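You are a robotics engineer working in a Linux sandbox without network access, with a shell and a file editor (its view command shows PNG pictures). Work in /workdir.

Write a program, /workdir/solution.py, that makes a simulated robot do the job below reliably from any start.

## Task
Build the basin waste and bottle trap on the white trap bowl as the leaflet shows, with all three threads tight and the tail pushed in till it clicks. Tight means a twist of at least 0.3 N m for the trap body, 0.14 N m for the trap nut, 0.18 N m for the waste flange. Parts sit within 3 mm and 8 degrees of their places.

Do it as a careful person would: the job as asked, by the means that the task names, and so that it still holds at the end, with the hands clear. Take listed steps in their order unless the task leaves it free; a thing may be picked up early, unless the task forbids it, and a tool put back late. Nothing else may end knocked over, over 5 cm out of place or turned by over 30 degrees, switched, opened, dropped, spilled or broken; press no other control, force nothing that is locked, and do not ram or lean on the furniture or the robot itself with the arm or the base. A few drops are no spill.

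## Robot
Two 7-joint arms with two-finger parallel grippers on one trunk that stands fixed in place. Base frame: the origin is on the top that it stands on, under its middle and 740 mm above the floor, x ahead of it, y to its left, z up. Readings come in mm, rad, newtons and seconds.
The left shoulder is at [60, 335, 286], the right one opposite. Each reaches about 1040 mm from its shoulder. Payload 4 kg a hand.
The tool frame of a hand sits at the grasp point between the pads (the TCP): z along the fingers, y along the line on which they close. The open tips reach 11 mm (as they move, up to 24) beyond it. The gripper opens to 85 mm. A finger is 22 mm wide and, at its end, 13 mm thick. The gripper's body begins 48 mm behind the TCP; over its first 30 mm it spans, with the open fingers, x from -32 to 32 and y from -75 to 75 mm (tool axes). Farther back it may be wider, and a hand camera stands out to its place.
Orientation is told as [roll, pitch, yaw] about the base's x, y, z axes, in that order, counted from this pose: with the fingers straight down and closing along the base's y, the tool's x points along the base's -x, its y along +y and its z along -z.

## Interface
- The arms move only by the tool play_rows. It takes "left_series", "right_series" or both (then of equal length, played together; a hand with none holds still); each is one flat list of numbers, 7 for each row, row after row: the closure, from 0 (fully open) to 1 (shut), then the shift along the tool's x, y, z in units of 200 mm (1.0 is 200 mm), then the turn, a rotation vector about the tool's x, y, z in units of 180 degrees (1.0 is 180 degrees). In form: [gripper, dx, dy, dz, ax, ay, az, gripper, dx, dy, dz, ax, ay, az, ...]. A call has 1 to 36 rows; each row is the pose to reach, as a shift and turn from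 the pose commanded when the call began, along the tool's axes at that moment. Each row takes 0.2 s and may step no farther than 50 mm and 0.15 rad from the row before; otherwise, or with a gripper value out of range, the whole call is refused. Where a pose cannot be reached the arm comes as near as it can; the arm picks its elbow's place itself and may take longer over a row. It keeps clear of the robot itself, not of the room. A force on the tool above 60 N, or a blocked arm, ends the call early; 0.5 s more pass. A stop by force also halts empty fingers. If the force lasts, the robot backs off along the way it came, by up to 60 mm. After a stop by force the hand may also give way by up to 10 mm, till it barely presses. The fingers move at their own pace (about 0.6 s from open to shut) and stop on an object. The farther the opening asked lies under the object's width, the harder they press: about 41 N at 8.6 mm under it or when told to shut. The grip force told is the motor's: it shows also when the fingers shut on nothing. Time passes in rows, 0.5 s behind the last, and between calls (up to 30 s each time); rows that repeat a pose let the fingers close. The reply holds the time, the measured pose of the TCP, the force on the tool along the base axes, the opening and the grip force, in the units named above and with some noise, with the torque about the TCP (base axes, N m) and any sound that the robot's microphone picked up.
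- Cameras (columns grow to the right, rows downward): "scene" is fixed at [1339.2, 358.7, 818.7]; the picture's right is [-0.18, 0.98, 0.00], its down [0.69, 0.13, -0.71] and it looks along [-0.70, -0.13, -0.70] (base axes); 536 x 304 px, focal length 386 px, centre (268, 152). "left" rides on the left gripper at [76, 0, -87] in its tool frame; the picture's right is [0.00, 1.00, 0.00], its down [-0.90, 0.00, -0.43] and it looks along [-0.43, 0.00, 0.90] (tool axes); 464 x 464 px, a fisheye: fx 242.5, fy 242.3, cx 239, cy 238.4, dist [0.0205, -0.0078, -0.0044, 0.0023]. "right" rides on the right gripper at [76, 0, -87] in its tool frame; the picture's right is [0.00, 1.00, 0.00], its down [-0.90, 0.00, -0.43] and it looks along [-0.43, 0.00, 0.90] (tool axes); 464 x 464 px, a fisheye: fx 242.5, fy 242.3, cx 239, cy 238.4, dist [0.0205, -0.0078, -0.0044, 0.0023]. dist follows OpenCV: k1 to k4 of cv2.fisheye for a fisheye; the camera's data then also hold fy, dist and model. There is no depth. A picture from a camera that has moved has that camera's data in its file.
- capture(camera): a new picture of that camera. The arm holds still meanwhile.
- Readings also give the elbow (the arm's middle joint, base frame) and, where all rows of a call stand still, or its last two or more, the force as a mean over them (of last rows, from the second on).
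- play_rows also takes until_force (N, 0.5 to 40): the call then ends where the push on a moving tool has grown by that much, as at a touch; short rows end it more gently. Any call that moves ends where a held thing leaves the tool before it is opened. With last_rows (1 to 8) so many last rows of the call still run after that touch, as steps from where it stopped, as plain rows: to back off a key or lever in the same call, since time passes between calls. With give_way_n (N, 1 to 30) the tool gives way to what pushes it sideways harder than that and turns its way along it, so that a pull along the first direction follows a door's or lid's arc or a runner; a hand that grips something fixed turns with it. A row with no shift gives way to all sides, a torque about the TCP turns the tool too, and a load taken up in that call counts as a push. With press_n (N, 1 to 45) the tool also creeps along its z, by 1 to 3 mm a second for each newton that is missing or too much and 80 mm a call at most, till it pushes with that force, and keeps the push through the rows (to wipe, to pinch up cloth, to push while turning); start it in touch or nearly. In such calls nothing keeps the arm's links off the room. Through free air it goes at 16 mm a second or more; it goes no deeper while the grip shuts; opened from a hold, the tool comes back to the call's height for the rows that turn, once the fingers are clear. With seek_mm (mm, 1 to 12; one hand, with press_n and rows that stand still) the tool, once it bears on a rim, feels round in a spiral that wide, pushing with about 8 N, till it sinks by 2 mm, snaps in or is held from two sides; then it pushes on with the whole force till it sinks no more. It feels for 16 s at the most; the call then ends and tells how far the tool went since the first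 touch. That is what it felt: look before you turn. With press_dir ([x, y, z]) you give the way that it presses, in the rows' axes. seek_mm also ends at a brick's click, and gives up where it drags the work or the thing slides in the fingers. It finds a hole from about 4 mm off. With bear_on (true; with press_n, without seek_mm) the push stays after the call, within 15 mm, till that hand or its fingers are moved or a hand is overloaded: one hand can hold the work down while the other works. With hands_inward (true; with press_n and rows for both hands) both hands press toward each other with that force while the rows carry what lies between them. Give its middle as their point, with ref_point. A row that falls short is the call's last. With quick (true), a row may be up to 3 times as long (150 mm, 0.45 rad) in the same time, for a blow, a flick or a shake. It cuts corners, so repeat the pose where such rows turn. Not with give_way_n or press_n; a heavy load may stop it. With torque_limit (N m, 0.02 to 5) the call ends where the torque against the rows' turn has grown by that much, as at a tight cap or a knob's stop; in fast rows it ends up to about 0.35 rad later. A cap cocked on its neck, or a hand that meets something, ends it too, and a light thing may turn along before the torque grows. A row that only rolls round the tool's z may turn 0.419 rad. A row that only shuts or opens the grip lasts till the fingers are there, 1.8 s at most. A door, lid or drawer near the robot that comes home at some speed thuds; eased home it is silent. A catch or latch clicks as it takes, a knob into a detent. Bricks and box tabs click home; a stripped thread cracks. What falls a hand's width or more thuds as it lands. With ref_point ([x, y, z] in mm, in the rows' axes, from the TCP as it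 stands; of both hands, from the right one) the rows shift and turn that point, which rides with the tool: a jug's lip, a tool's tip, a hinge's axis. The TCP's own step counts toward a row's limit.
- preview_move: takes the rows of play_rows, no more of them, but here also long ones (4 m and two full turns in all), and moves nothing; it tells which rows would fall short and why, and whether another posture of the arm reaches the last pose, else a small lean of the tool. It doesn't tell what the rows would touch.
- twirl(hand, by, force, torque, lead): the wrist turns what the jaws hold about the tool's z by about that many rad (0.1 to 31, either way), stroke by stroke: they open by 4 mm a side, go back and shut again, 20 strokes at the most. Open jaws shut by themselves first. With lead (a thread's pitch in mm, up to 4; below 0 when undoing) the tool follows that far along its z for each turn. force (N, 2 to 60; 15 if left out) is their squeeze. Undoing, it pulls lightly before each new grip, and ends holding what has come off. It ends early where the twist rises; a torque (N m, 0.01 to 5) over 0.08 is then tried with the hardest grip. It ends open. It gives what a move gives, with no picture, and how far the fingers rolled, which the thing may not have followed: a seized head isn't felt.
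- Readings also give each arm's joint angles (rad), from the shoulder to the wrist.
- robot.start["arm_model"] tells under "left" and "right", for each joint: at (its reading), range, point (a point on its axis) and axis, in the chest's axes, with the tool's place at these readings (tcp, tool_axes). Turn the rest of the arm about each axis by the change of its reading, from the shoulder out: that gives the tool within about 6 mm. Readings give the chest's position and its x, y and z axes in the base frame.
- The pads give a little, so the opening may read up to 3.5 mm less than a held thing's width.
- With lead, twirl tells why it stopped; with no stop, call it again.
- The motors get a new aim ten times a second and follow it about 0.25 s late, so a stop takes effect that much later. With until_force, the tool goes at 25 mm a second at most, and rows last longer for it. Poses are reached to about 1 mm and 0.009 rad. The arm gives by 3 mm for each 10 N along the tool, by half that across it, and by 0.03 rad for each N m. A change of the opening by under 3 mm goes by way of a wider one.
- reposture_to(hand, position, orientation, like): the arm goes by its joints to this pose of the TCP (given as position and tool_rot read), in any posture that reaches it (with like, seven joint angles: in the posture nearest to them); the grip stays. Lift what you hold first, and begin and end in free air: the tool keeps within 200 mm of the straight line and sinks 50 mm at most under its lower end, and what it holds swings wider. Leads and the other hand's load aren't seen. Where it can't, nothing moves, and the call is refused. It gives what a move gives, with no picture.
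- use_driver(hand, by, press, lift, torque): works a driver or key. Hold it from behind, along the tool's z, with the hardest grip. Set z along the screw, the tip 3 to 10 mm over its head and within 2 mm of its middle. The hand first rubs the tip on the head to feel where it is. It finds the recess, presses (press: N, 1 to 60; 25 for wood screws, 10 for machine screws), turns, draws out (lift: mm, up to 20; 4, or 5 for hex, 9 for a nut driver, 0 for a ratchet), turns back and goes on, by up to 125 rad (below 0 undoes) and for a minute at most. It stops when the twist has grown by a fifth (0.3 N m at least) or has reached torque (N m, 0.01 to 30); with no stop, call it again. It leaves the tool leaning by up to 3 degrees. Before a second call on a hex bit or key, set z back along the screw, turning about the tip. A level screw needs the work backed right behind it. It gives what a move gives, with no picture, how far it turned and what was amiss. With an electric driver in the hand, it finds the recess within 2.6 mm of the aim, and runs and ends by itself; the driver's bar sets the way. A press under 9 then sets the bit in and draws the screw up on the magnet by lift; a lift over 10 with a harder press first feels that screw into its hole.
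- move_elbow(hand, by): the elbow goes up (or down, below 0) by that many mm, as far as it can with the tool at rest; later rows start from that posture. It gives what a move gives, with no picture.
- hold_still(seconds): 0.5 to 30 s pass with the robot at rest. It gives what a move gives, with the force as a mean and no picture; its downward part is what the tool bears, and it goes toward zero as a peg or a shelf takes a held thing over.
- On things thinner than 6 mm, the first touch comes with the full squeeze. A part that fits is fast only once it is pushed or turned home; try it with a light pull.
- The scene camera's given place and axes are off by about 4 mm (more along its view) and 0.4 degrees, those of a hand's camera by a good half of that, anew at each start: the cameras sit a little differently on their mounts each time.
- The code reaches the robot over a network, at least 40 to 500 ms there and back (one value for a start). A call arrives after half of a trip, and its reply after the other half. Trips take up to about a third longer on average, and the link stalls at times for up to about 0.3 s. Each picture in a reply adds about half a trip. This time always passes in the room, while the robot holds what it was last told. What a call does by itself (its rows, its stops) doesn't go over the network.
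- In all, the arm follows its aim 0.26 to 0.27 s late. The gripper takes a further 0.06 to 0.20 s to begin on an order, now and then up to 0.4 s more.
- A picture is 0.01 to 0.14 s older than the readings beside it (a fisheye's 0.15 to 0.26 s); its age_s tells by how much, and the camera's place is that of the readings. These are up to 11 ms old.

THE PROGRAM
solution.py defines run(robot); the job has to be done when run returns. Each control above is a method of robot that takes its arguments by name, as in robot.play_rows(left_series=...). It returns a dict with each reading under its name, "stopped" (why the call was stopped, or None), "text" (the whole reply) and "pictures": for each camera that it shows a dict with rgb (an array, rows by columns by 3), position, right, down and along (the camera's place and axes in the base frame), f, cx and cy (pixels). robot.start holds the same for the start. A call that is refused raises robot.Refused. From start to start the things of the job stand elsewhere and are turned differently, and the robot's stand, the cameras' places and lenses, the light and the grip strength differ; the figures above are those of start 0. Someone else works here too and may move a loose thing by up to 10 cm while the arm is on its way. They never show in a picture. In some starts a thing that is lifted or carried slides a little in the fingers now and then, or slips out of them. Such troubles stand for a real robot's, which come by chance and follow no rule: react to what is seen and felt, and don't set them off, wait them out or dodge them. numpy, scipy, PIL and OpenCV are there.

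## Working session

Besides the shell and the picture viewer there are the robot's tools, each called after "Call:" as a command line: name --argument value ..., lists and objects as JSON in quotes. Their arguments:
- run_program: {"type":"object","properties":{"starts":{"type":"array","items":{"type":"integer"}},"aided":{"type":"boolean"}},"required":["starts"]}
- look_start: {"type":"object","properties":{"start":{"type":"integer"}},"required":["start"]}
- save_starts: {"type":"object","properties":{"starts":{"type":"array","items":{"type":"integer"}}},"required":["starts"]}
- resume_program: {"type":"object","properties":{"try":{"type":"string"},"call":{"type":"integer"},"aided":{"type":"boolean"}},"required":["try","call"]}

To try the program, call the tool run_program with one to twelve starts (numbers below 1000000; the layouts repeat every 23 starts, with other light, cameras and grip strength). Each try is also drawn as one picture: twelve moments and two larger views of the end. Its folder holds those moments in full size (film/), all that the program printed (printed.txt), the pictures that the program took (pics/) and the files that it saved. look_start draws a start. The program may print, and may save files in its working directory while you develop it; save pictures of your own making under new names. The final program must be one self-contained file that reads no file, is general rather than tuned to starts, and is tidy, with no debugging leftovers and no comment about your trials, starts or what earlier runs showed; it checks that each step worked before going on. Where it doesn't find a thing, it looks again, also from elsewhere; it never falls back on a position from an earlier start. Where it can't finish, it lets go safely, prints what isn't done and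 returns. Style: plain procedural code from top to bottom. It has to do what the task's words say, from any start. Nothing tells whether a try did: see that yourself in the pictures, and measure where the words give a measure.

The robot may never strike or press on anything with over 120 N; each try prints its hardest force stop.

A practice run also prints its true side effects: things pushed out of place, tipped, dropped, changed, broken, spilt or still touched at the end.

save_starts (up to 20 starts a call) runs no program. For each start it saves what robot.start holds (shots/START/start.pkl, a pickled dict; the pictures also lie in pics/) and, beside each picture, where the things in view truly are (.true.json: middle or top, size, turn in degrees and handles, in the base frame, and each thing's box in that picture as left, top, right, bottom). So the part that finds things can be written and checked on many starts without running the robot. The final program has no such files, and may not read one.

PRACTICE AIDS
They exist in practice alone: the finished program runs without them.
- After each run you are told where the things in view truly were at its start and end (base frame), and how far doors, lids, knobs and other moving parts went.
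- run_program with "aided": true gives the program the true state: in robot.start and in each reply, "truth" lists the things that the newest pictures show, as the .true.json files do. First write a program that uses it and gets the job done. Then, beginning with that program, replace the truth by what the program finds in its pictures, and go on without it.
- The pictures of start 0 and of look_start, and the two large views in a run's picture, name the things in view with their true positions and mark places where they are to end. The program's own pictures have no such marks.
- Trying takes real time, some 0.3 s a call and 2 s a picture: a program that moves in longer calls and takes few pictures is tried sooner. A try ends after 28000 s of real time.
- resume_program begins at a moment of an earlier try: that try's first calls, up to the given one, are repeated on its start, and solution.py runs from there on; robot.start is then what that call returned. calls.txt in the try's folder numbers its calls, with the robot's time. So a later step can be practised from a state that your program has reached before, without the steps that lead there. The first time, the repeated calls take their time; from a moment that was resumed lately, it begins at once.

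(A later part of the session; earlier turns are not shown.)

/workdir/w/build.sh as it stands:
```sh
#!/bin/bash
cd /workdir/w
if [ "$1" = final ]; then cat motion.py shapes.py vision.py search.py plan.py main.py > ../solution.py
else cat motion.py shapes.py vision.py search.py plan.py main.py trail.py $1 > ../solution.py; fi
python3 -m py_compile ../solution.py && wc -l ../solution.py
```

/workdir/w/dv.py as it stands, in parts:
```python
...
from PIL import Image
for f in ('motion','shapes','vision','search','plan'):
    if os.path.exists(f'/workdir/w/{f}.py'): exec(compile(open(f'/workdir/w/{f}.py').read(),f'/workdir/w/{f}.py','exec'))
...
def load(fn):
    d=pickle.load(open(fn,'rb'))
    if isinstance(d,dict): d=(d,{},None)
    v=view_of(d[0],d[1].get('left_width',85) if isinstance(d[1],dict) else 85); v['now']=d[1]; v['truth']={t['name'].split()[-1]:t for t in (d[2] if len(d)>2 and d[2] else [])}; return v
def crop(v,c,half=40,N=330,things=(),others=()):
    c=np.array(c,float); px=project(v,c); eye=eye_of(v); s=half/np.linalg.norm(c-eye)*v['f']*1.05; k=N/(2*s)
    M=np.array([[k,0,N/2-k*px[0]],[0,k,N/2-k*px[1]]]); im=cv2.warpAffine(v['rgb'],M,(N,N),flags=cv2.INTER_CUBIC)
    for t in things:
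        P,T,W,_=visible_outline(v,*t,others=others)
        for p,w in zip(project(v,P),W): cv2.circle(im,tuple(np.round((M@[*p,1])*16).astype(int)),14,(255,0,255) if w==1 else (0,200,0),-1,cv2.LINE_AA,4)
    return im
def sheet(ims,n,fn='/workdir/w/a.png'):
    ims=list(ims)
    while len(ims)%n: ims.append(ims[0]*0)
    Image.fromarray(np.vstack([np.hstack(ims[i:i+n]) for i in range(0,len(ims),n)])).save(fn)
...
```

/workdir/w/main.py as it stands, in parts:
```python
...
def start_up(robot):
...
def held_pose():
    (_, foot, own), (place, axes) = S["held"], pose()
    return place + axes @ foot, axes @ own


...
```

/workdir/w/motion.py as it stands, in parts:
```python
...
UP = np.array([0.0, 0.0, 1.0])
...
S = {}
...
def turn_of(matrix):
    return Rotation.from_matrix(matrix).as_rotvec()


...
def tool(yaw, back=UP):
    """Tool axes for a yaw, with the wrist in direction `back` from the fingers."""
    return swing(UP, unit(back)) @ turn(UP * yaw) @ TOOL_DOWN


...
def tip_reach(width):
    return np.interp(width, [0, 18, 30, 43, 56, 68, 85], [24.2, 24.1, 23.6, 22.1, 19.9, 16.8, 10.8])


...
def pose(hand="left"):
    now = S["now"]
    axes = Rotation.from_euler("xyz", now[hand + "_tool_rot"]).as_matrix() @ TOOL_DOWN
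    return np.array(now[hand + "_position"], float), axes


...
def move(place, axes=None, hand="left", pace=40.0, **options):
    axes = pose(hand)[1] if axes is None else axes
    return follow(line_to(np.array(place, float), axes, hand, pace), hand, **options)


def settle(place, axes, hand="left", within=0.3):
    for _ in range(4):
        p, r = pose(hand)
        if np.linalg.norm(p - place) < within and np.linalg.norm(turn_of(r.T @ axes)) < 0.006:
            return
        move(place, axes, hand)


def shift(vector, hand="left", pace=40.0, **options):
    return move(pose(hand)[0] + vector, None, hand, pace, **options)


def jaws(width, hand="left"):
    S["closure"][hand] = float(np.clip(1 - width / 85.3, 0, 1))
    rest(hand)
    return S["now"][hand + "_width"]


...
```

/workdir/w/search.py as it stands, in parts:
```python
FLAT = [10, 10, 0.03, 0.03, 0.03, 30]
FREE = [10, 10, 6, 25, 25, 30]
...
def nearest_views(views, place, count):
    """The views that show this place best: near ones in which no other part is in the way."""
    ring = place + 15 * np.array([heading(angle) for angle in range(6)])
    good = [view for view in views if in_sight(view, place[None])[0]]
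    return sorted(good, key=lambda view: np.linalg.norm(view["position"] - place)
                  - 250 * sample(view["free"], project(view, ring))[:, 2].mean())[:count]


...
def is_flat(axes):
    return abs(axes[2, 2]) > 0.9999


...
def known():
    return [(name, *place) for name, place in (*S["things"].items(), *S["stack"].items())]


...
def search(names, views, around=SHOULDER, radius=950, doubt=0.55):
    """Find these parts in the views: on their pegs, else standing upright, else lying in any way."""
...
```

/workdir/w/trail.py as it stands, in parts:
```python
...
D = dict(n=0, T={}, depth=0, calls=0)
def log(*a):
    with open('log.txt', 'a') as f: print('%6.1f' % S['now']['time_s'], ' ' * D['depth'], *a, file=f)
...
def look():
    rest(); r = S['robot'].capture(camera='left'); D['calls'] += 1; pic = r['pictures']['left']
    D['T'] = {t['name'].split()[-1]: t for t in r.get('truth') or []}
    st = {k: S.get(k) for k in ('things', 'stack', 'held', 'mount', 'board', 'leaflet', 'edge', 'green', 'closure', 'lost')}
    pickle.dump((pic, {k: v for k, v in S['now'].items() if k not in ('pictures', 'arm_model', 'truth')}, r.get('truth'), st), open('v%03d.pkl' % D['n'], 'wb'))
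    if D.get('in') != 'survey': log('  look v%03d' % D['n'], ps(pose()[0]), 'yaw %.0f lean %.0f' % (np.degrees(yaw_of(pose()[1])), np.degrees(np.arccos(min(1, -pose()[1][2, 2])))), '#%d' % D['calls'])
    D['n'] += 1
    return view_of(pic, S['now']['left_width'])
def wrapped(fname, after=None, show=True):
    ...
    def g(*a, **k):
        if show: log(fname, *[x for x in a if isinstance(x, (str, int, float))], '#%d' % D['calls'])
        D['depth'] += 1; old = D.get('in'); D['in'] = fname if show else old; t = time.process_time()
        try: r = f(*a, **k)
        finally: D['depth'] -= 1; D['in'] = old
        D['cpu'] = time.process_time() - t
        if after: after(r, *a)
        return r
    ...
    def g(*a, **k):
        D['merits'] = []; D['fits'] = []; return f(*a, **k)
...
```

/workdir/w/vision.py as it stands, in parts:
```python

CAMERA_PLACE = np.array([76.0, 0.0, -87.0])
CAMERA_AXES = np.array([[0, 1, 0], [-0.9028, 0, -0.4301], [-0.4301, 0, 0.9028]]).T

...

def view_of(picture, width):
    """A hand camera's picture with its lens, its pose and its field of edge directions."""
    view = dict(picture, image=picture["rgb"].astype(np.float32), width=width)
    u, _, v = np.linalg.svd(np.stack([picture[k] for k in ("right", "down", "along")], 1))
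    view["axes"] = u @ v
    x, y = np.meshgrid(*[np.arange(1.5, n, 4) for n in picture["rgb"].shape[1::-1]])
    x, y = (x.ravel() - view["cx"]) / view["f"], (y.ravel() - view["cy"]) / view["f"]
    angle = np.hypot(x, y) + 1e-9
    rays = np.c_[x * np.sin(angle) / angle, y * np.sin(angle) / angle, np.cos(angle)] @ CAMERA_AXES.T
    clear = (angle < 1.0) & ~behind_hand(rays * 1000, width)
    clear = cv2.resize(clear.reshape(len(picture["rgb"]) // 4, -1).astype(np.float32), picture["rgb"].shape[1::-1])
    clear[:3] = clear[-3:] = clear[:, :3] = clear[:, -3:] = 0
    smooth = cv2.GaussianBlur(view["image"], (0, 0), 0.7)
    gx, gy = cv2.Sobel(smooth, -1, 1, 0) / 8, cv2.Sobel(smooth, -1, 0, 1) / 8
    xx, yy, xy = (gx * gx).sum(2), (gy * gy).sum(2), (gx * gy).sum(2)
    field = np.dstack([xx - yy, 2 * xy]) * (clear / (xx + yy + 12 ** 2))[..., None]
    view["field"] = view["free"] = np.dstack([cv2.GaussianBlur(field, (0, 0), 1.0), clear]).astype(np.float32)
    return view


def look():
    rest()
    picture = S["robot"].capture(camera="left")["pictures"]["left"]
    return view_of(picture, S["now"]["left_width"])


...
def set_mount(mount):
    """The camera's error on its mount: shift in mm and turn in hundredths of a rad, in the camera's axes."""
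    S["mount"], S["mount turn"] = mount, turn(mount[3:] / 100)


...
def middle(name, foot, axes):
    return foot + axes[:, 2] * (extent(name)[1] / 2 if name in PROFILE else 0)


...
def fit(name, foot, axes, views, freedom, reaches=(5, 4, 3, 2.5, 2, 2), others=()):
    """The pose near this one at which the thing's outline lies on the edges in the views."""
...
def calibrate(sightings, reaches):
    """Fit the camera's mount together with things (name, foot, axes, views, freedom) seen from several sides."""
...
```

```bash
cd /workdir && cat >> w/dv.py <<'EOF'
def lv(run,k,state=True):
    fn=f'/workdir/runs/{run}/v{k:03d}.pkl'; d=pickle.load(open(fn,'rb')); v=load(fn); v['st']=d[3]
    if state: S.update({k:x for k,x in d[3].items() if x is not None or k in('held','lost')}); set_mount(S['mount']); S['now']=d[1]
    return v
def looks(run):
    import re
    out=[]; cur=None
    for l in open(f'/workdir/runs/{run}/log.txt'):
        m=re.search(r' add (\w+)',l)
        if m: cur=m[1]
        m=re.search(r'look v(\d+)',l)
        if m: out.append([int(m[1]),cur,None])
        m=re.search(r' (confirm|slid|check|bowl) ',l[:30]+' ')
        if m and 'add' not in l and 'pick' not in l and 'grasp' not in l:
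            for o in out[::-1]:
                if o[2]: break
                o[2]=m[1]
    return out
EOF
cat > w/t21.py <<'EOF'
exec(open('w/dv.py').read())
for s in range(47,59):
    run=f'019_start{s}'; L=looks(run); ks=[k for k,n,w in L if n=='seal'][:2]; vs=[lv(run,k) for k in ks]; f0=np.array([*vs[0]['truth']['seal']['centre'][:2],24.]); out=[]
    for v in vs:
        f=fit('seal',f0,np.eye(3),[v],FLAT)[0]; R=v['axes']@CAMERA_AXES.T; out.append(f'{(f-f0)[:2]} tool {((f-f0)@R)[:2]}')
    f=fit('seal',f0,np.eye(3),vs,FLAT)[0]; g=fit('seal',f0,np.eye(3),vs,[10,10,5,.03,.03,30])[0]
    print(s,*out,'both',(f-f0)[:2],'freez',g-f0,'mount',S['mount'],'age',vs[1]['age_s'])
EOF
python3 w/t21.py
```

```text
47 [-1.32 -0.83] tool [-1.55  0.17] [-1.56 -0.89] tool [-0.02  1.8 ] both [-1.43 -0.88] freez [-1.37 -0.9   0.24] mount [ 0.02  1.51  1.64 -0.19  0.73  0.29] age 0.167
48 [ 0.02 -1.25] tool [-0.52  1.14] [-0.29 -0.97] tool [0.7  0.73] both [-0.1  -1.13] freez [ 0.   -1.18  0.4 ] mount [-0.13 -2.84 -6.33 -0.26  0.17 -0.3 ] age 0.236
49 [0.66 0.3 ] tool [0.5  0.53] [-0.04  0.49] tool [-0.16 -0.46] both [0.37 0.42] freez [0.5  0.45 0.53] mount [-0.39  0.06 -1.76 -0.43 -0.05 -0.38] age 0.21
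50 [-0.46 -1.24] tool [-0.69  1.13] [-0.49 -1.09] tool [0.93 0.75] both [-0.46 -1.18] freez [-0.38 -1.26  0.48] mount [ 0.12 -0.55  0.3   0.17 -0.28  0.24] age 0.183
51 [-0.04 -1.65] tool [1.35 0.95] [ 0.17 -1.71] tool [-0.7   1.57] both [ 0.04 -1.7 ] freez [ 0.13 -1.71  0.29] mount [-1.26 -0.12  4.52 -0.12  0.37 -0.51] age 0.172
52 [-1.3  -0.75] tool [-1.5   0.12] [-1.78 -0.25] tool [-0.68  1.67] both [-1.47 -0.59] freez [-1.34 -0.62  0.69] mount [-0.16 -1.29  0.9  -0.15  0.45  0.4 ] age 0.186
53 [1.43 0.34] tool [1.44 0.31] [1.15 0.32] tool [ 0.3  -1.16] both [1.27 0.29] freez [1.31 0.27 0.14] mount [-0.2   0.29 -1.02  0.05  0.08  0.01] age 0.228
54 [ 1.31 -0.88] tool [0.8  1.36] [ 1.34 -1.23] tool [ 1.74 -0.55] both [ 1.3  -1.04] freez [ 1.32 -1.05  0.08] mount [ 1.33  0.88 -2.39 -0.11  0.01  0.06] age 0.22
55 [-1.61  0.25] tool [-1.34 -0.93] [-1.41  0.46] tool [-1.1   0.99] both [-1.47  0.38] freez [-1.34  0.32  0.58] mount [ 0.48 -0.75 -0.97 -0.32  0.08 -0.05] age 0.239
56 [0.01 0.9 ] tool [ 0.4 -0.8] [-0.68  0.64] tool [-0.89  0.27] both [-0.48  0.64] freez [-0.49  0.65 -0.08] mount [ 0.01 -2.   -0.85 -0.03 -0.15  0.02] age 0.176
57 [-0.48 -1.05] tool [-0.89  0.74] [-0.47 -0.49] tool [0.18 0.66] both [-0.4 -0.8] freez [-0.21 -0.88  0.84] mount [ 2.37  0.32 -0.98 -0.16 -0.38 -0.19] age 0.196
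58 [ 0.76 -1.08] tool [0.22 1.3 ] [ 0.32 -0.6 ] tool [0.68 0.02] both [ 0.59 -0.87] freez [ 0.76 -0.94  0.73] mount [ 1.36  1.36  2.91 -0.11  0.07 -0.22] age 0.25
```

```bash
cd /workdir && cat > w/t22.py <<'EOF'
exec(open('w/dv.py').read())
for s in (47,48,51,53,54,55):
    run=f'019_start{s}'; L=looks(run); print(s)
    for k,n,w in L[:14]:
        v=lv(run,k); p,R=pose(); d=v['position']-p
        o=''
        if w=='slid' and n=='bowl':
            f,A=held_pose(); g=fit(n,f,A,[v],FREE); o=f'inhand tool {(g[0]-f)@R} truth-held {np.array(v["truth"][n]["centre"])-middle(n,f,A)}'
        if k in(L[0][0],L[3][0],L[8][0],L[10][0]) or o: print('  ',k,n,w,'cam in tool',d@R,'rot',turn_of((v['axes']@CAMERA_AXES.T).T@R)*100,o)
EOF
python3 w/t22.py; cat start0/pics/000_left.json | head -c 700
```

```text
47
   9 bowl confirm cam in tool [ 75.68   1.35 -87.3 ] rot [-0.01  0.02  0.15] 
{"position": [323.6, 491.3, 412.2], "right": [-0.0022, 1.0, -0.0003], "down": [0.9031, 0.0022, 0.4293], "along": [0.4293, 0.0007, -0.9031], "f": 242.5, "cx": 239.0, "cy": 238.4, "fy": 242.3, "dist": [0.0205, -0.0078, -0.0044, 0.0023], "model": "fisheye", "age_s": 0.217}Traceback (most recent call last):
  File "/workdir/w/t22.py", line 8, in <module>
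    f,A=held_pose(); g=fit(n,f,A,[v],FREE); o=f'inhand tool {(g[0]-f)@R} truth-held {np.array(v["truth"][n]["centre"])-middle(n,f,A)}'
        ^^^^^^^^^
NameError: name 'held_pose' is not defined. Did you mean: 'holding_pose'?
```

```bash
cd /workdir && sed -i "s/for f in ('motion','shapes','vision','search','plan'):/for f in ('motion','shapes','vision','search','plan','main'):/" w/dv.py && python3 w/t22.py
```

```text
47
   9 bowl confirm cam in tool [ 75.68   1.35 -87.3 ] rot [-0.01  0.02  0.15] 
   11 bowl slid cam in tool [ 75.13   1.11 -87.14] rot [-0.07  0.09  0.08] inhand tool [ 0.64  1.66 -0.22] truth-held [ 1.52 -1.14  0.37]
   12 bowl confirm cam in tool [ 75.43  -1.12 -86.95] rot [ 0.02 -0.03  0.2 ] 
   17 bowl bowl cam in tool [ 75.38   1.37 -86.73] rot [ 0.02 -0.02  0.14] 
   19 seal confirm cam in tool [ 75.48   1.38 -87.05] rot [-0.07 -0.09  0.  ] 
48
   9 bowl confirm cam in tool [ 76.45   0.56 -86.99] rot [-0.06  0.02 -0.03] 
   11 bowl slid cam in tool [ 76.12   0.61 -86.77] rot [ 0.09  0.09 -0.2 ] inhand tool [1.41 1.07 0.68] truth-held [ 0.43 -1.02  0.08]
   12 bowl confirm cam in tool [ 74.86   0.24 -86.9 ] rot [ 0.04 -0.09 -0.13] 
   17 bowl bowl cam in tool [ 76.53   0.43 -87.06] rot [-0.01 -0.01 -0.13] 
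   19 seal confirm cam in tool [ 76.52   0.4  -86.84] rot [-0.05  0.23 -0.11] 
51
   9 bowl confirm cam in tool [ 74.95   0.38 -86.82] rot [ 0.05  0.14 -0.15] 
   11 bowl slid cam in tool [ 76.54   0.15 -86.76] rot [ 0.1  -0.14 -0.2 ] inhand tool [0.5  0.75 0.16] truth-held [0.2  0.55 0.29]
   12 bowl confirm cam in tool [ 74.91   0.35 -86.75] rot [ 0.11  0.18 -0.21] 
   17 bowl bowl cam in tool [ 76.76   0.17 -87.01] rot [-0.02 -0.1  -0.1 ] 
   19 seal confirm cam in tool [ 75.51   0.67 -86.7 ] rot [ 0.15  0.1  -0.12] 
53
   9 bowl confirm cam in tool [ 75.57   0.86 -86.42] rot [0.02 0.01 0.03] 
   11 bowl slid cam in tool [ 76.31  -0.49 -86.66] rot [ 0.07 -0.01 -0.09] inhand tool [ 0.1  -0.4   0.09] truth-held [-0.9   0.94 -0.32]
   12 bowl confirm cam in tool [ 75.62   1.34 -86.65] rot [-0.08 -0.03  0.03] 
   17 bowl bowl cam in tool [ 76.02  -1.06 -86.73] rot [0.08 0.06 0.03] 
   19 seal confirm cam in tool [ 76.17  -1.15 -86.75] rot [ 0.05  0.09 -0.01] 
54
   9 bowl confirm cam in tool [ 75.92   1.18 -86.7 ] rot [ 0.09 -0.08  0.12] 
   11 bowl slid cam in tool [ 76.8   -0.14 -86.85] rot [-0.07 -0.14  0.16] inhand tool [-0.03  0.14 -0.33] truth-held [-1.18  0.86 -0.02]
   12 bowl confirm cam in tool [ 75.01   1.43 -86.89] rot [ 0.12 -0.01  0.07] 
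   17 bowl bowl cam in tool [ 76.27  -0.81 -86.55] rot [-0.11 -0.06  0.03] 
   19 seal confirm cam in tool [ 77.08  -0.74 -87.  ] rot [-0.03 -0.03  0.02] 
55
   9 bowl confirm cam in tool [ 75.29  -1.09 -87.04] rot [-0.05  0.11  0.01] 
   11 bowl slid cam in tool [ 74.07   0.21 -87.06] rot [ 0.15  0.08 -0.17] inhand tool [-0.02  0.39 -0.63] truth-held [ 0.76 -0.49  0.27]
   12 bowl confirm cam in tool [ 76.28  -1.42 -86.85] rot [-0.08  0.01 -0.02] 
   17 bowl confirm cam in tool [ 75.32  -1.33 -86.94] rot [-0.06  0.09 -0.07] 
   19 bowl confirm cam in tool [ 75.58  -0.92 -86.9 ] rot [-0.14  0.17 -0.17] 
   20 bowl slid cam in tool [ 76.24   1.33 -86.65] rot [ 0.04 -0.06  0.01] inhand tool [0.07 1.17 2.23] truth-held [-0.5   0.25  0.28]
```

```bash
cd /workdir && cat > w/t22.py <<'EOF'
exec(open('w/dv.py').read())
for s in range(47,59):
    run=f'019_start{s}'; A=[];b=[];B=[];c=[];Ds=[]
    for fn in sorted(glob.glob(f'runs/{run}/v*.pkl')):
        d=pickle.load(open(fn,'rb')); S['now']=d[1]; p,R=pose(); pic=d[0]
        u,_,w=np.linalg.svd(np.stack([pic[k] for k in('right','down','along')],1)); Rc=u@w@CAMERA_AXES.T
        A.append(np.c_[np.eye(3),R]); b.append(np.array(pic['position'])-p-R@CAMERA_PLACE); c.append(turn_of(Rc@R.T))
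    A=np.vstack(A); b=np.hstack(b); c=np.hstack(c); e=np.linalg.lstsq(A,b,rcond=None)[0]; r=np.linalg.lstsq(A,c,rcond=None)[0]
    print(s,'base',e[:3],'tool',e[3:],'rms',(b-A@e).reshape(-1,3).std(0),'| rot mrad base',r[:3]*1e3,'tool',r[3:]*1e3,'rms',(c-A@r).reshape(-1,3).std(0)*1e3)
EOF
python3 w/t22.py
```

```text
47 base [-1.27 -0.37 -0.12] tool [-0.28  0.02  0.09] rms [0.13 0.18 0.17] | rot mrad base [-0.15 -0.12  1.37] tool [ 0.2  -0.33  0.42] rms [0.64 0.69 0.61]
48 base [-0.04 -0.92 -0.4 ] tool [-0.34  0.04 -0.28] rms [0.13 0.16 0.13] | rot mrad base [ 0.65  0.22 -1.71] tool [ 0.05  0.07 -0.51] rms [0.63 0.51 0.87]
49 base [0.47 0.9  0.49] tool [-0.27  0.08  0.59] rms [0.14 0.14 0.16] | rot mrad base [-0.8  -0.05 -0.93] tool [ 0.21 -0.13 -1.33] rms [0.52 0.77 0.69]
50 base [-0.85 -0.78 -0.02] tool [-0.3   0.01  0.14] rms [0.16 0.13 0.16] | rot mrad base [-0.35 -1.46  0.02] tool [-0.08 -0.08 -0.39] rms [0.6  0.63 0.55]
51 base [ 0.17 -0.95 -0.77] tool [-0.25  0.06 -0.66] rms [0.11 0.14 0.17] | rot mrad base [-0.82 -0.12  0.55] tool [-0.23 -0.18  1.95] rms [0.58 0.57 0.64]
52 base [-1.17 -0.37 -0.03] tool [-0.26  0.02  0.12] rms [0.11 0.17 0.14] | rot mrad base [1.24 1.25 0.55] tool [-0.25 -0.06  1.13] rms [0.49 0.72 0.68]
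53 base [ 1.2   0.11 -0.35] tool [-0.35  0.01 -0.19] rms [0.14 0.21 0.17] | rot mrad base [0.11 0.24 1.14] tool [-0.03 -0.3   1.1 ] rms [0.59 0.55 0.6 ]
54 base [ 1.12 -0.61 -0.21] tool [-0.34 -0.03 -0.03] rms [0.17 0.18 0.12] | rot mrad base [-0.39 -1.34  3.13] tool [ 0.11 -0.25  2.29] rms [0.72 0.64 0.75]
55 base [-1.14  0.54 -0.11] tool [-0.31 -0.01  0.07] rms [0.19 0.17 0.18] | rot mrad base [ 0.33  1.2  -1.35] tool [-0.02 -0.18 -0.56] rms [0.6  0.65 0.65]
56 base [-0.57  1.01  0.29] tool [-0.34  0.01  0.47] rms [0.15 0.2  0.16] | rot mrad base [ 0.77 -0.44  1.6 ] tool [ 0.06 -0.19  0.26] rms [0.71 0.62 0.6 ]
57 base [ 0.59 -0.72 -0.21] tool [-0.31 -0.05 -0.01] rms [0.17 0.18 0.15] | rot mrad base [0.18 1.45 1.95] tool [ 0.01 -0.36  0.58] rms [0.51 0.58 0.63]
58 base [ 0.78 -0.42 -0.09] tool [-0.32  0.02  0.04] rms [0.14 0.19 0.16] | rot mrad base [-0.4   0.34 -0.26] tool [-0.01 -0.13 -0.51] rms [0.53 0.61 0.58]
```

```bash
cd /workdir && python3 - <<'EOF'
import re
s=open('w/vision.py').read()
s=s.replace('''CAMERA_PLACE = np.array([76.0, 0.0, -87.0])''','''CAMERA_PLACE = np.array([75.7, 0.0, -87.0])''')
s=s.replace('''def view_of(picture, width):
    """A hand camera's picture with its lens, its pose and its field of edge directions."""
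    view = dict(picture, image=picture["rgb"].astype(np.float32), width=width)
    u, _, v = np.linalg.svd(np.stack([picture[k] for k in ("right", "down", "along")], 1))
    view["axes"] = u @ v
''','''def view_of(picture):
    """The left camera's picture with its lens, its pose as the hand's readings give it, and its edge directions."""
    (place, axes), width = pose(), S["now"]["left_width"]
    view = dict(picture, image=picture["rgb"].astype(np.float32), width=width)
    view.update(position=place + axes @ CAMERA_PLACE, axes=axes @ CAMERA_AXES)
''')
s=s.replace('''    picture = S["robot"].capture(camera="left")["pictures"]["left"]
    return view_of(picture, S["now"]["left_width"])''','''    return view_of(S["robot"].capture(camera="left")["pictures"]["left"])''')
s=s.replace('''CAMERA_AXES = np.array([[0, 1, 0], [-0.9028, 0, -0.4301], [-0.4301, 0, 0.9028]]).T''','''CAMERA_AXES = np.array([[0, 1, 0], [-0.90278, 0, -0.4301], [-0.4301, 0, 0.90278]]).T''')
open('w/vision.py','w').write(s)
s=open('w/dv.py').read()
s=s.replace("v=view_of(d[0],d[1].get('left_width',85) if isinstance(d[1],dict) else 85);","old=S.get('now'); S['now']=d[1]; v=view_of(d[0]); S['now']=old or d[1];")
open('w/dv.py','w').write(s)
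s=open('w/trail.py').read()
s=s.replace("return view_of(pic, S['now']['left_width'])","return view_of(pic)")
open('w/trail.py','w').write(s)
EOF
cat >> w/dv.py <<'EOF'
def recal(run):
    """calibrate from the survey as the program would; returns mount"""
    fn=f'/tmp/mount_{run}.pkl'
    if os.path.exists(fn): return pickle.load(open(fn,'rb'))
    sv=[lv(run,k) for k in range(9)]; lv(run,9)
    flat=[(n,f,a,nearest_views(sv,f,5),FLAT) for n,f,a in known() if is_flat(a)]
    calibrate([('board',*S['board'],sv,FLAT)]+flat,(4,3,2.5,2,2)); pickle.dump(S['mount'],open(fn,'wb')); return S['mount']
EOF
cat > w/t21.py <<'EOF'
exec(open('w/dv.py').read())
for s in range(47,59):
    run=f'019_start{s}'; m=recal(run); L=looks(run); ks=[k for k,n,w in L if n=='seal'][:2]; vs=[lv(run,k) for k in ks]; f0=np.array([*vs[0]['truth']['seal']['centre'][:2],24.]); out=[]; set_mount(m)
    for v in vs:
        f=fit('seal',f0,np.eye(3),[v],FLAT)[0]; R=v['axes']@CAMERA_AXES.T; out.append(f'{(f-f0)[:2]}')
    f=fit('seal',f0,np.eye(3),vs,FLAT)[0]; g=fit('seal',f0,np.eye(3),vs,[10,10,5,.03,.03,30])[0]
    k=[k for k,n,w in L if w=='slid'][0]; v=lv(run,k); set_mount(m); h=held_pose(); e=(fit('bowl',*h,[v],FREE)[0]-h[0])@pose()[1]
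    print(s,*out,'both',(f-f0)[:2],'freez',g-f0,'mount',S['mount'],'inhand',e)
EOF
python3 w/t21.py
```

```text
47 [ 0.04 -0.5 ] [-0.42 -0.23] both [-0.11 -0.42] freez [ 0.   -0.44  0.53] mount [-0.1   1.66  1.75 -0.13  0.79  0.23] inhand [1.24 0.49 0.08]
48 [ 0.05 -0.17] [-0.03 -0.44] both [-0.03 -0.34] freez [-0.08 -0.3  -0.17] mount [-0.41 -3.   -6.23 -0.28  0.21 -0.26] inhand [1.19 0.25 0.66]
49 [ 0.13 -0.47] [-0.47 -0.27] both [-0.13 -0.35] freez [ 0.04 -0.31  0.57] mount [-0.42 -0.03 -1.73 -0.44 -0.04 -0.42] inhand [-0.26  0.12 -0.73]
50 [ 0.11 -0.03] [ 0.01 -0.5 ] both [ 0.   -0.27] freez [-0.03 -0.23 -0.16] mount [-0.08 -0.65  0.47  0.22 -0.19  0.21] inhand [2.3  0.31 0.29]
51 [-0.08 -0.5 ] [-0.22 -0.81] both [-0.09 -0.62] freez [ 0.11 -0.66  0.67] mount [-1.56 -0.14  4.48 -0.15  0.45 -0.33] inhand [-0.54  0.43 -0.22]
52 [ 0.09 -0.35] [-0.21 -0.13] both [-0.04 -0.27] freez [ 0.03 -0.31  0.33] mount [-0.44 -1.48  1.06 -0.16  0.52  0.5 ] inhand [ 0.84  0.33 -0.51]
53 [0.53 0.18] [ 0.07 -0.07] both [ 0.23 -0.02] freez [ 0.22 -0.02 -0.06] mount [-0.18 -0.22 -1.03 -0.15  0.1   0.06] inhand [-0.32  0.1  -0.22]
54 [ 0.09 -0.43] [-0.   -0.15] both [ 0.06 -0.28] freez [ 0.21 -0.36  0.59] mount [ 1.14  1.14 -2.09 -0.05  0.06  0.08] inhand [-1.62  0.14 -0.3 ]
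55 [-0.35 -0.13] [-0.29 -0.2 ] both [-0.32 -0.16] freez [-0.28 -0.18  0.19] mount [ 0.48 -0.69 -0.69 -0.31  0.02 -0.01] inhand [ 1.55  0.01 -0.28]
56 [ 0.11 -0.28] [-0.19 -0.41] both [-0.1  -0.41] freez [-0.07 -0.43  0.17] mount [ 0.02 -1.86 -0.67  0.01 -0.14 -0.15] inhand [ 1.28  0.49 -0.51]
57 [-0.43 -0.41] [-0.89 -0.28] both [-0.65 -0.39] freez [-0.61 -0.41  0.17] mount [ 2.24 -0.07 -0.68 -0.25 -0.29 -0.24] inhand [-0.37  0.56  0.35]
58 [-0.03 -0.69] [-0.48 -0.29] both [-0.22 -0.52] freez [-0.08 -0.59  0.64] mount [ 1.44  1.4   2.96 -0.11  0.08 -0.24] inhand [-0.55  0.44 -0.21]
```

```bash
cd /workdir && cat > w/t23.py <<'EOF'
exec(open('w/dv.py').read())
ims=[]
for s in (50,51,53,57,58):
    run=f'019_start{s}'; m=recal(run); L=looks(run); ks=[k for k,n,w in L if n=='seal' and w=='slid'][:1]+[k for k,n,w in L if n=='seal' and w=='check'][:1]
    for k in ks:
        v=lv(run,k); set_mount(m); t=v['truth']['seal']; ims.append(crop(v,t['centre'],48,400))
sheet(ims[:9],3)
EOF
python3 w/t23.py
```

```text
(no output)
```

View /workdir/w/a.png

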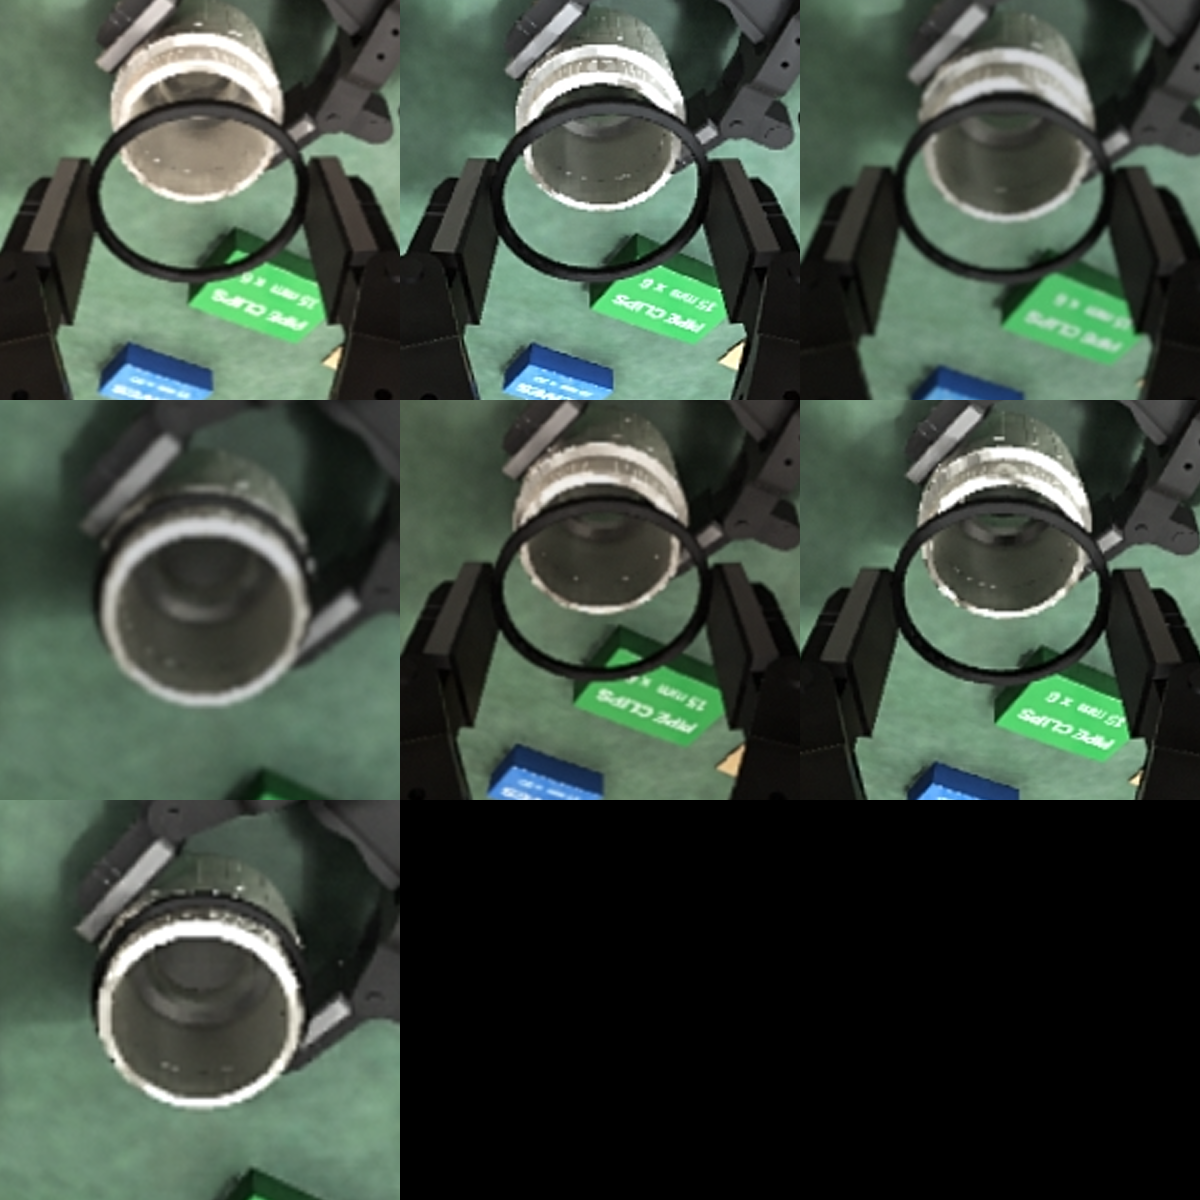

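```bash
cd /workdir && cat > w/x1.py <<'EOF'
def tr(n):
    r = S['robot'].capture(camera='left'); D['T'].update({t['name'].split()[-1]: t for t in r.get('truth') or []}); return D['T'].get(n)
def rel(n):
    t = tr(n); p, R = pose(); e = (np.array(t['centre']) - p) @ R
    return 'x%.1f z%.1f T%d' % (e[0], np.sum(t['foot_top_z']) / -2 + p[2], t['tilt'])
def trial(n, w, tip, squeeze):
    t = D['T'][n]; c = np.array(t['centre'], float)
    if t['tilt'] > 2: return log(n, 'tilted, skip')
    R = tool(np.radians(150)); g = np.r_[c[:2], t['foot_top_z'][0] + tip + tip_reach(w)]
    S['closure']['left'] = 1 - (w + 14) / 85.3
    move(g + UP * 25, R); settle(g + UP * 25, R, within=.6); move(g, R, pace=4, until_force=6); z0 = pose()[0][2] - g[2]
    jaws(max(0, w - squeeze)); o = ['dz %.1f/%.1f w %.1f f %.0f' % (z0, pose()[0][2] - g[2], S['now']['left_width'], S['now']['left_finger_force']), rel(n)]
    shift(UP * 30, pace=6); o.append(rel(n))
    call('hold_still', seconds=5); o.append(rel(n))
    move(g + [-60, -60, 110], tool(np.radians(200)), pace=28); move(g + UP * 30, R, pace=28); o.append(rel(n))
    call('hold_still', seconds=5); o.append(rel(n))
    log(n, 'tip', tip, 'sq', squeeze, ' | '.join(o), 'w', S['now']['left_width'])
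    e = np.array(tr(n)['centre']) - c; e[2] = 0
    move(g - e * (np.linalg.norm(e) > 1.1) + UP * 8); shift(-UP * 14, pace=2, until_force=3); jaws(w + 14); shift(UP * 30); tr(n)
call = _call
def run(robot):
    start_up(robot); move([520, 280, 230], tool(np.radians(150))); tr('seal')
    move([520, 216, 150])
    for tip, sq in ((.3, 2), (.3, 4), (-3, 2), (-3, 99), (1.3, 99), (.3, 1), (-3, 4), (.3, 99)): trial('seal', 55.8, tip, sq)
    shift(UP * 100); move([639, 335, 150]); tr('gasket')
    for tip, sq in ((.3, 2), (.3, 99), (-2, 4)): trial('gasket', 53, tip, sq)
EOF
w/build.sh x1.py
```

```text
1551 ../solution.py
```

Call:
run_program --starts '[50,54,58]' --aided true

```text
start 50: the program ran to its end; ended at 108 s after 76 calls; force stops 0; side effects: none; picture: runs/020_start50/film.png
truly, at the start (base frame, mm): trap bowl middle [836.0, 551.0, 30.0], turned 178.0 degrees; bowl seal middle [520.0, 216.0, 26.0], turned 45.0 degrees; dip tube middle [408.0, 316.0, 69.0], turned 45.0 degrees; compression washer middle [610.0, 191.0, 5.0], turned -28.0 degrees; basin gasket middle [639.0, 335.0, 27.0], turned 45.0 degrees; hair basket middle [684.0, 278.0, 21.0], turned 101.0 degrees; waste cover middle [726.0, 368.0, 27.0], turned -91.0 degrees; trap body middle [499.0, 390.0, 53.0], turned -115.0 degrees; trap nut middle [574.0, 281.0, 25.0], turned 89.0 degrees; waste tail middle [576.0, 484.0, 64.0], turned 45.0 degrees; waste flange middle [389.0, 240.0, 9.0], turned -151.0 degrees; trap leaflet middle [542.0, 686.0, 133.0], turned 46.0 degrees; trap kit board middle [550.0, 356.0, 16.0], turned 45.0 degrees
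truly, at the end (base frame, mm): trap bowl middle [836.0, 551.0, 30.0], turned 178.0 degrees; bowl seal middle [519.0, 218.0, 26.0], turned 44.0 degrees; dip tube middle [408.0, 316.0, 69.0], turned 45.0 degrees; compression washer middle [610.0, 191.0, 5.0], turned -28.0 degrees; basin gasket middle [645.0, 334.0, 27.0], turned 46.0 degrees; hair basket middle [684.0, 278.0, 21.0], turned 101.0 degrees; waste cover middle [726.0, 368.0, 27.0], turned -91.0 degrees; trap body middle [499.0, 390.0, 53.0], turned -115.0 degrees; trap nut middle [575.0, 281.0, 25.0], turned 89.0 degrees; waste tail middle [576.0, 484.0, 64.0], turned 45.0 degrees; waste flange middle [389.0, 240.0, 9.0], turned -151.0 degrees; trap kit board middle [550.0, 356.0, 16.0], turned 45.0 degrees; trap leaflet middle [542.0, 686.0, 133.0], turned 46.0 degrees

start 54: the program ran to its end; ended at 215 s after 138 calls; force stops 0; side effects: none; picture: runs/020_start54/film.png
truly, at the start (base frame, mm): trap bowl middle [658.0, 573.0, 30.0], turned -135.0 degrees; bowl seal middle [520.0, 216.0, 26.0], turned 45.0 degrees; dip tube middle [408.0, 316.0, 69.0], turned 45.0 degrees; compression washer middle [422.0, 384.0, 19.0], turned -142.0 degrees; basin gasket middle [639.0, 335.0, 27.0], turned 45.0 degrees; hair basket middle [798.0, 461.0, 21.0], turned -98.0 degrees; waste cover middle [501.0, 451.0, 27.0], turned -52.0 degrees; trap body middle [542.0, 113.0, 39.0], turned -40.0 degrees; trap nut middle [355.0, 255.0, 11.0], turned -6.0 degrees; waste tail middle [576.0, 484.0, 64.0], turned 45.0 degrees; waste flange middle [767.0, 331.0, 9.0], turned 97.0 degrees; trap leaflet middle [465.0, 654.0, 133.0], turned 45.0 degrees; trap kit board middle [550.0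, 356.0, 16.0], turned 45.0 degrees
truly, at the end (base frame, mm): trap bowl middle [658.0, 573.0, 30.0], turned -135.0 degrees; bowl seal middle [519.0, 218.0, 26.0], turned 44.0 degrees; dip tube middle [408.0, 316.0, 69.0], turned 45.0 degrees; compression washer middle [422.0, 384.0, 19.0], turned -142.0 degrees; basin gasket middle [640.0, 336.0, 27.0], turned 43.0 degrees; hair basket middle [798.0, 461.0, 21.0], turned -98.0 degrees; waste cover middle [501.0, 451.0, 27.0], turned -52.0 degrees; trap body middle [542.0, 113.0, 39.0], turned -40.0 degrees; trap nut middle [355.0, 255.0, 11.0], turned -6.0 degrees; waste tail middle [576.0, 484.0, 64.0], turned 45.0 degrees; waste flange middle [767.0, 331.0, 9.0], turned 97.0 degrees; trap kit board middle [550.0, 356.0, 16.0], turned 45.0 degrees; trap leaflet middle [465.0, 654.0, 133.0], turned 45.0 degrees

start 58: the program ran to its end; ended at 218 s after 147 calls; force stops 0; side effects: none; picture: runs/020_start58/film.png
truly, at the start (base frame, mm): trap bowl middle [708.0, 600.0, 30.0], turned -130.0 degrees; bowl seal middle [520.0, 216.0, 26.0], turned 45.0 degrees; dip tube middle [408.0, 316.0, 69.0], turned 45.0 degrees; compression washer middle [664.0, 507.0, 5.0], turned 92.0 degrees; basin gasket middle [639.0, 335.0, 27.0], turned 45.0 degrees; hair basket middle [736.0, 425.0, 21.0], turned 163.0 degrees; waste cover middle [818.0, 572.0, 13.0], turned 146.0 degrees; trap body middle [478.0, 386.0, 53.0], turned 45.0 degrees; trap nut middle [360.0, 269.0, 11.0], turned 163.0 degrees; waste tail middle [576.0, 484.0, 64.0], turned 45.0 degrees; waste flange middle [618.0, 180.0, 9.0], turned 59.0 degrees; trap leaflet middle [542.0, 687.0, 133.0], turned 45.0 degrees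; trap kit board middle [550.0, 356.0, 16.0], turned 45.0 degrees
truly, at the end (base frame, mm): trap bowl middle [708.0, 600.0, 30.0], turned -130.0 degrees; bowl seal middle [519.0, 213.0, 26.0], turned 45.0 degrees; dip tube middle [408.0, 316.0, 69.0], turned 45.0 degrees; compression washer middle [664.0, 507.0, 5.0], turned 92.0 degrees; basin gasket middle [640.0, 330.0, 28.0], turned 45.0 degrees; hair basket middle [736.0, 425.0, 21.0], turned 163.0 degrees; waste cover middle [818.0, 572.0, 13.0], turned 146.0 degrees; trap body middle [478.0, 386.0, 53.0], turned 45.0 degrees; trap nut middle [360.0, 269.0, 11.0], turned 163.0 degrees; waste tail middle [576.0, 484.0, 64.0], turned 45.0 degrees; waste flange middle [618.0, 180.0, 9.0], turned 59.0 degrees; trap kit board middle [550.0, 356.0, 16.0], turned 45.0 degrees; trap leaflet middle [542.0, 687.0, 133.0], turned 45.0 degrees
```

```bash
cd /workdir; for s in 50 54 58; do cat runs/020_start$s/log.txt; echo; done
```

```text
  42.4  seal tip 0.3 sq 2 dz 1.1/1.1 w 56.4 f 8 | x-1.7 z18.8 T1 | x-2.1 z18.7 T1 | x-2.1 z18.5 T1 | x-2.2 z18.9 T1 | x-1.9 z18.6 T1 w 56.4
  47.0  seal tilted, skip
  47.0  seal tilted, skip
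  47.0  seal tilted, skip
  47.0  seal tilted, skip
  47.0  seal tilted, skip
  47.0  seal tilted, skip
  47.0  seal tilted, skip
  73.3  gasket tip 0.3 sq 2 dz -0.2/0.2 w 54.0 f 10 | x-0.6 z16.4 T5 | x-1.4 z16.0 T5 | x-1.3 z16.2 T5 | x-0.4 z15.9 T5 | x-1.1 z16.2 T5 w 54.0
 103.2  gasket tip 0.3 sq 99 dz -0.4/0.9 w 53.9 f 35 | x-1.3 z18.6 T2 | x-1.0 z18.2 T3 | x-1.7 z18.4 T3 | x-0.8 z18.5 T3 | x-0.8 z18.4 T3 w 53.9
 107.4  gasket tilted, skip

  45.5  seal tip 0.3 sq 2 dz 0.1/-0.0 w 55.7 f 7 | x-0.9 z16.7 T2 | x-0.5 z16.7 T2 | x-0.6 z16.6 T2 | x-0.1 z16.5 T2 | x-0.5 z16.9 T2 w 55.7
  74.9  seal tip 0.3 sq 4 dz -0.9/-0.3 w 56.2 f 13 | x1.2 z16.9 T3 | x1.3 z16.6 T3 | x0.6 z16.1 T3 | x0.2 z16.5 T3 | x0.7 z16.3 T3 w 56.2
 107.9  seal tip -3 sq 2 dz 0.2/0.5 w 55.4 f 5 | x-0.0 z14.4 T0 | x-0.1 z14.2 T0 | x-0.5 z14.1 T0 | x0.5 z14.3 T0 | x0.5 z14.3 T0 w 55.4
 113.8  seal tilted, skip
 113.8  seal tilted, skip
 113.8  seal tilted, skip
 113.8  seal tilted, skip
 113.8  seal tilted, skip
 145.3  gasket tip 0.3 sq 2 dz 0.8/0.7 w 54.0 f 10 | x-0.7 z17.9 T2 | x-0.6 z18.0 T2 | x-0.3 z17.5 T2 | x-1.5 z18.5 T2 | x-0.8 z17.9 T2 w 54.0
 175.1  gasket tip 0.3 sq 99 dz 1.0/1.5 w 54.0 f 36 | x0.0 z17.7 T2 | x-0.1 z18.5 T2 | x0.1 z18.0 T2 | x-1.0 z17.4 T2 | x-1.0 z17.7 T2 w 54.0
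 208.0  gasket tip -2 sq 4 dz -0.1/0.3 w 53.6 f 18 | x-0.5 z14.7 T3 | x-0.9 z14.7 T3 | x-0.8 z14.9 T3 | x-1.1 z15.1 T4 | x-1.5 z14.4 T4 w 53.6

  45.7  seal tip 0.3 sq 2 dz 1.4/1.4 w 55.9 f 8 | x1.3 z19.1 T1 | x-0.0 z19.6 T1 | x0.0 z19.2 T1 | x0.9 z19.3 T1 | x0.1 z19.1 T1 w 55.7
  78.0  seal tip 0.3 sq 4 dz -0.5/-0.4 w 55.8 f 15 | x0.6 z15.8 T2 | x1.1 z16.0 T2 | x1.2 z15.6 T2 | x1.3 z15.9 T2 | x0.5 z15.9 T2 w 55.8
 110.7  seal tip -3 sq 2 dz -1.4/-1.5 w 55.6 f 8 | x1.4 z9.4 T9 | x0.6 z9.5 T9 | x0.6 z9.6 T9 | x0.5 z9.0 T8 | x0.9 z9.0 T8 w 55.6
 143.7  seal tip -3 sq 99 dz 0.5/0.6 w 56.3 f 30 | x1.4 z15.5 T0 | x0.8 z15.9 T0 | x0.9 z15.8 T0 | x1.0 z15.3 T0 | x1.2 z15.4 T0 w 56.3
 148.8  seal tilted, skip
 148.8  seal tilted, skip
 148.8  seal tilted, skip
 148.8  seal tilted, skip
 179.3  gasket tip 0.3 sq 2 dz 0.4/0.8 w 53.9 f 11 | x-0.0 z17.0 T4 | x0.3 z16.9 T4 | x0.3 z17.4 T4 | x-0.3 z17.1 T4 | x0.1 z16.7 T4 w 53.9
 212.4  gasket tip 0.3 sq 99 dz -0.4/-0.0 w 53.9 f 30 | x0.8 z16.2 T2 | x1.1 z15.8 T2 | x1.2 z15.8 T2 | x0.6 z15.5 T2 | x0.7 z15.6 T2 w 53.9
 217.8  gasket tilted, skip
```

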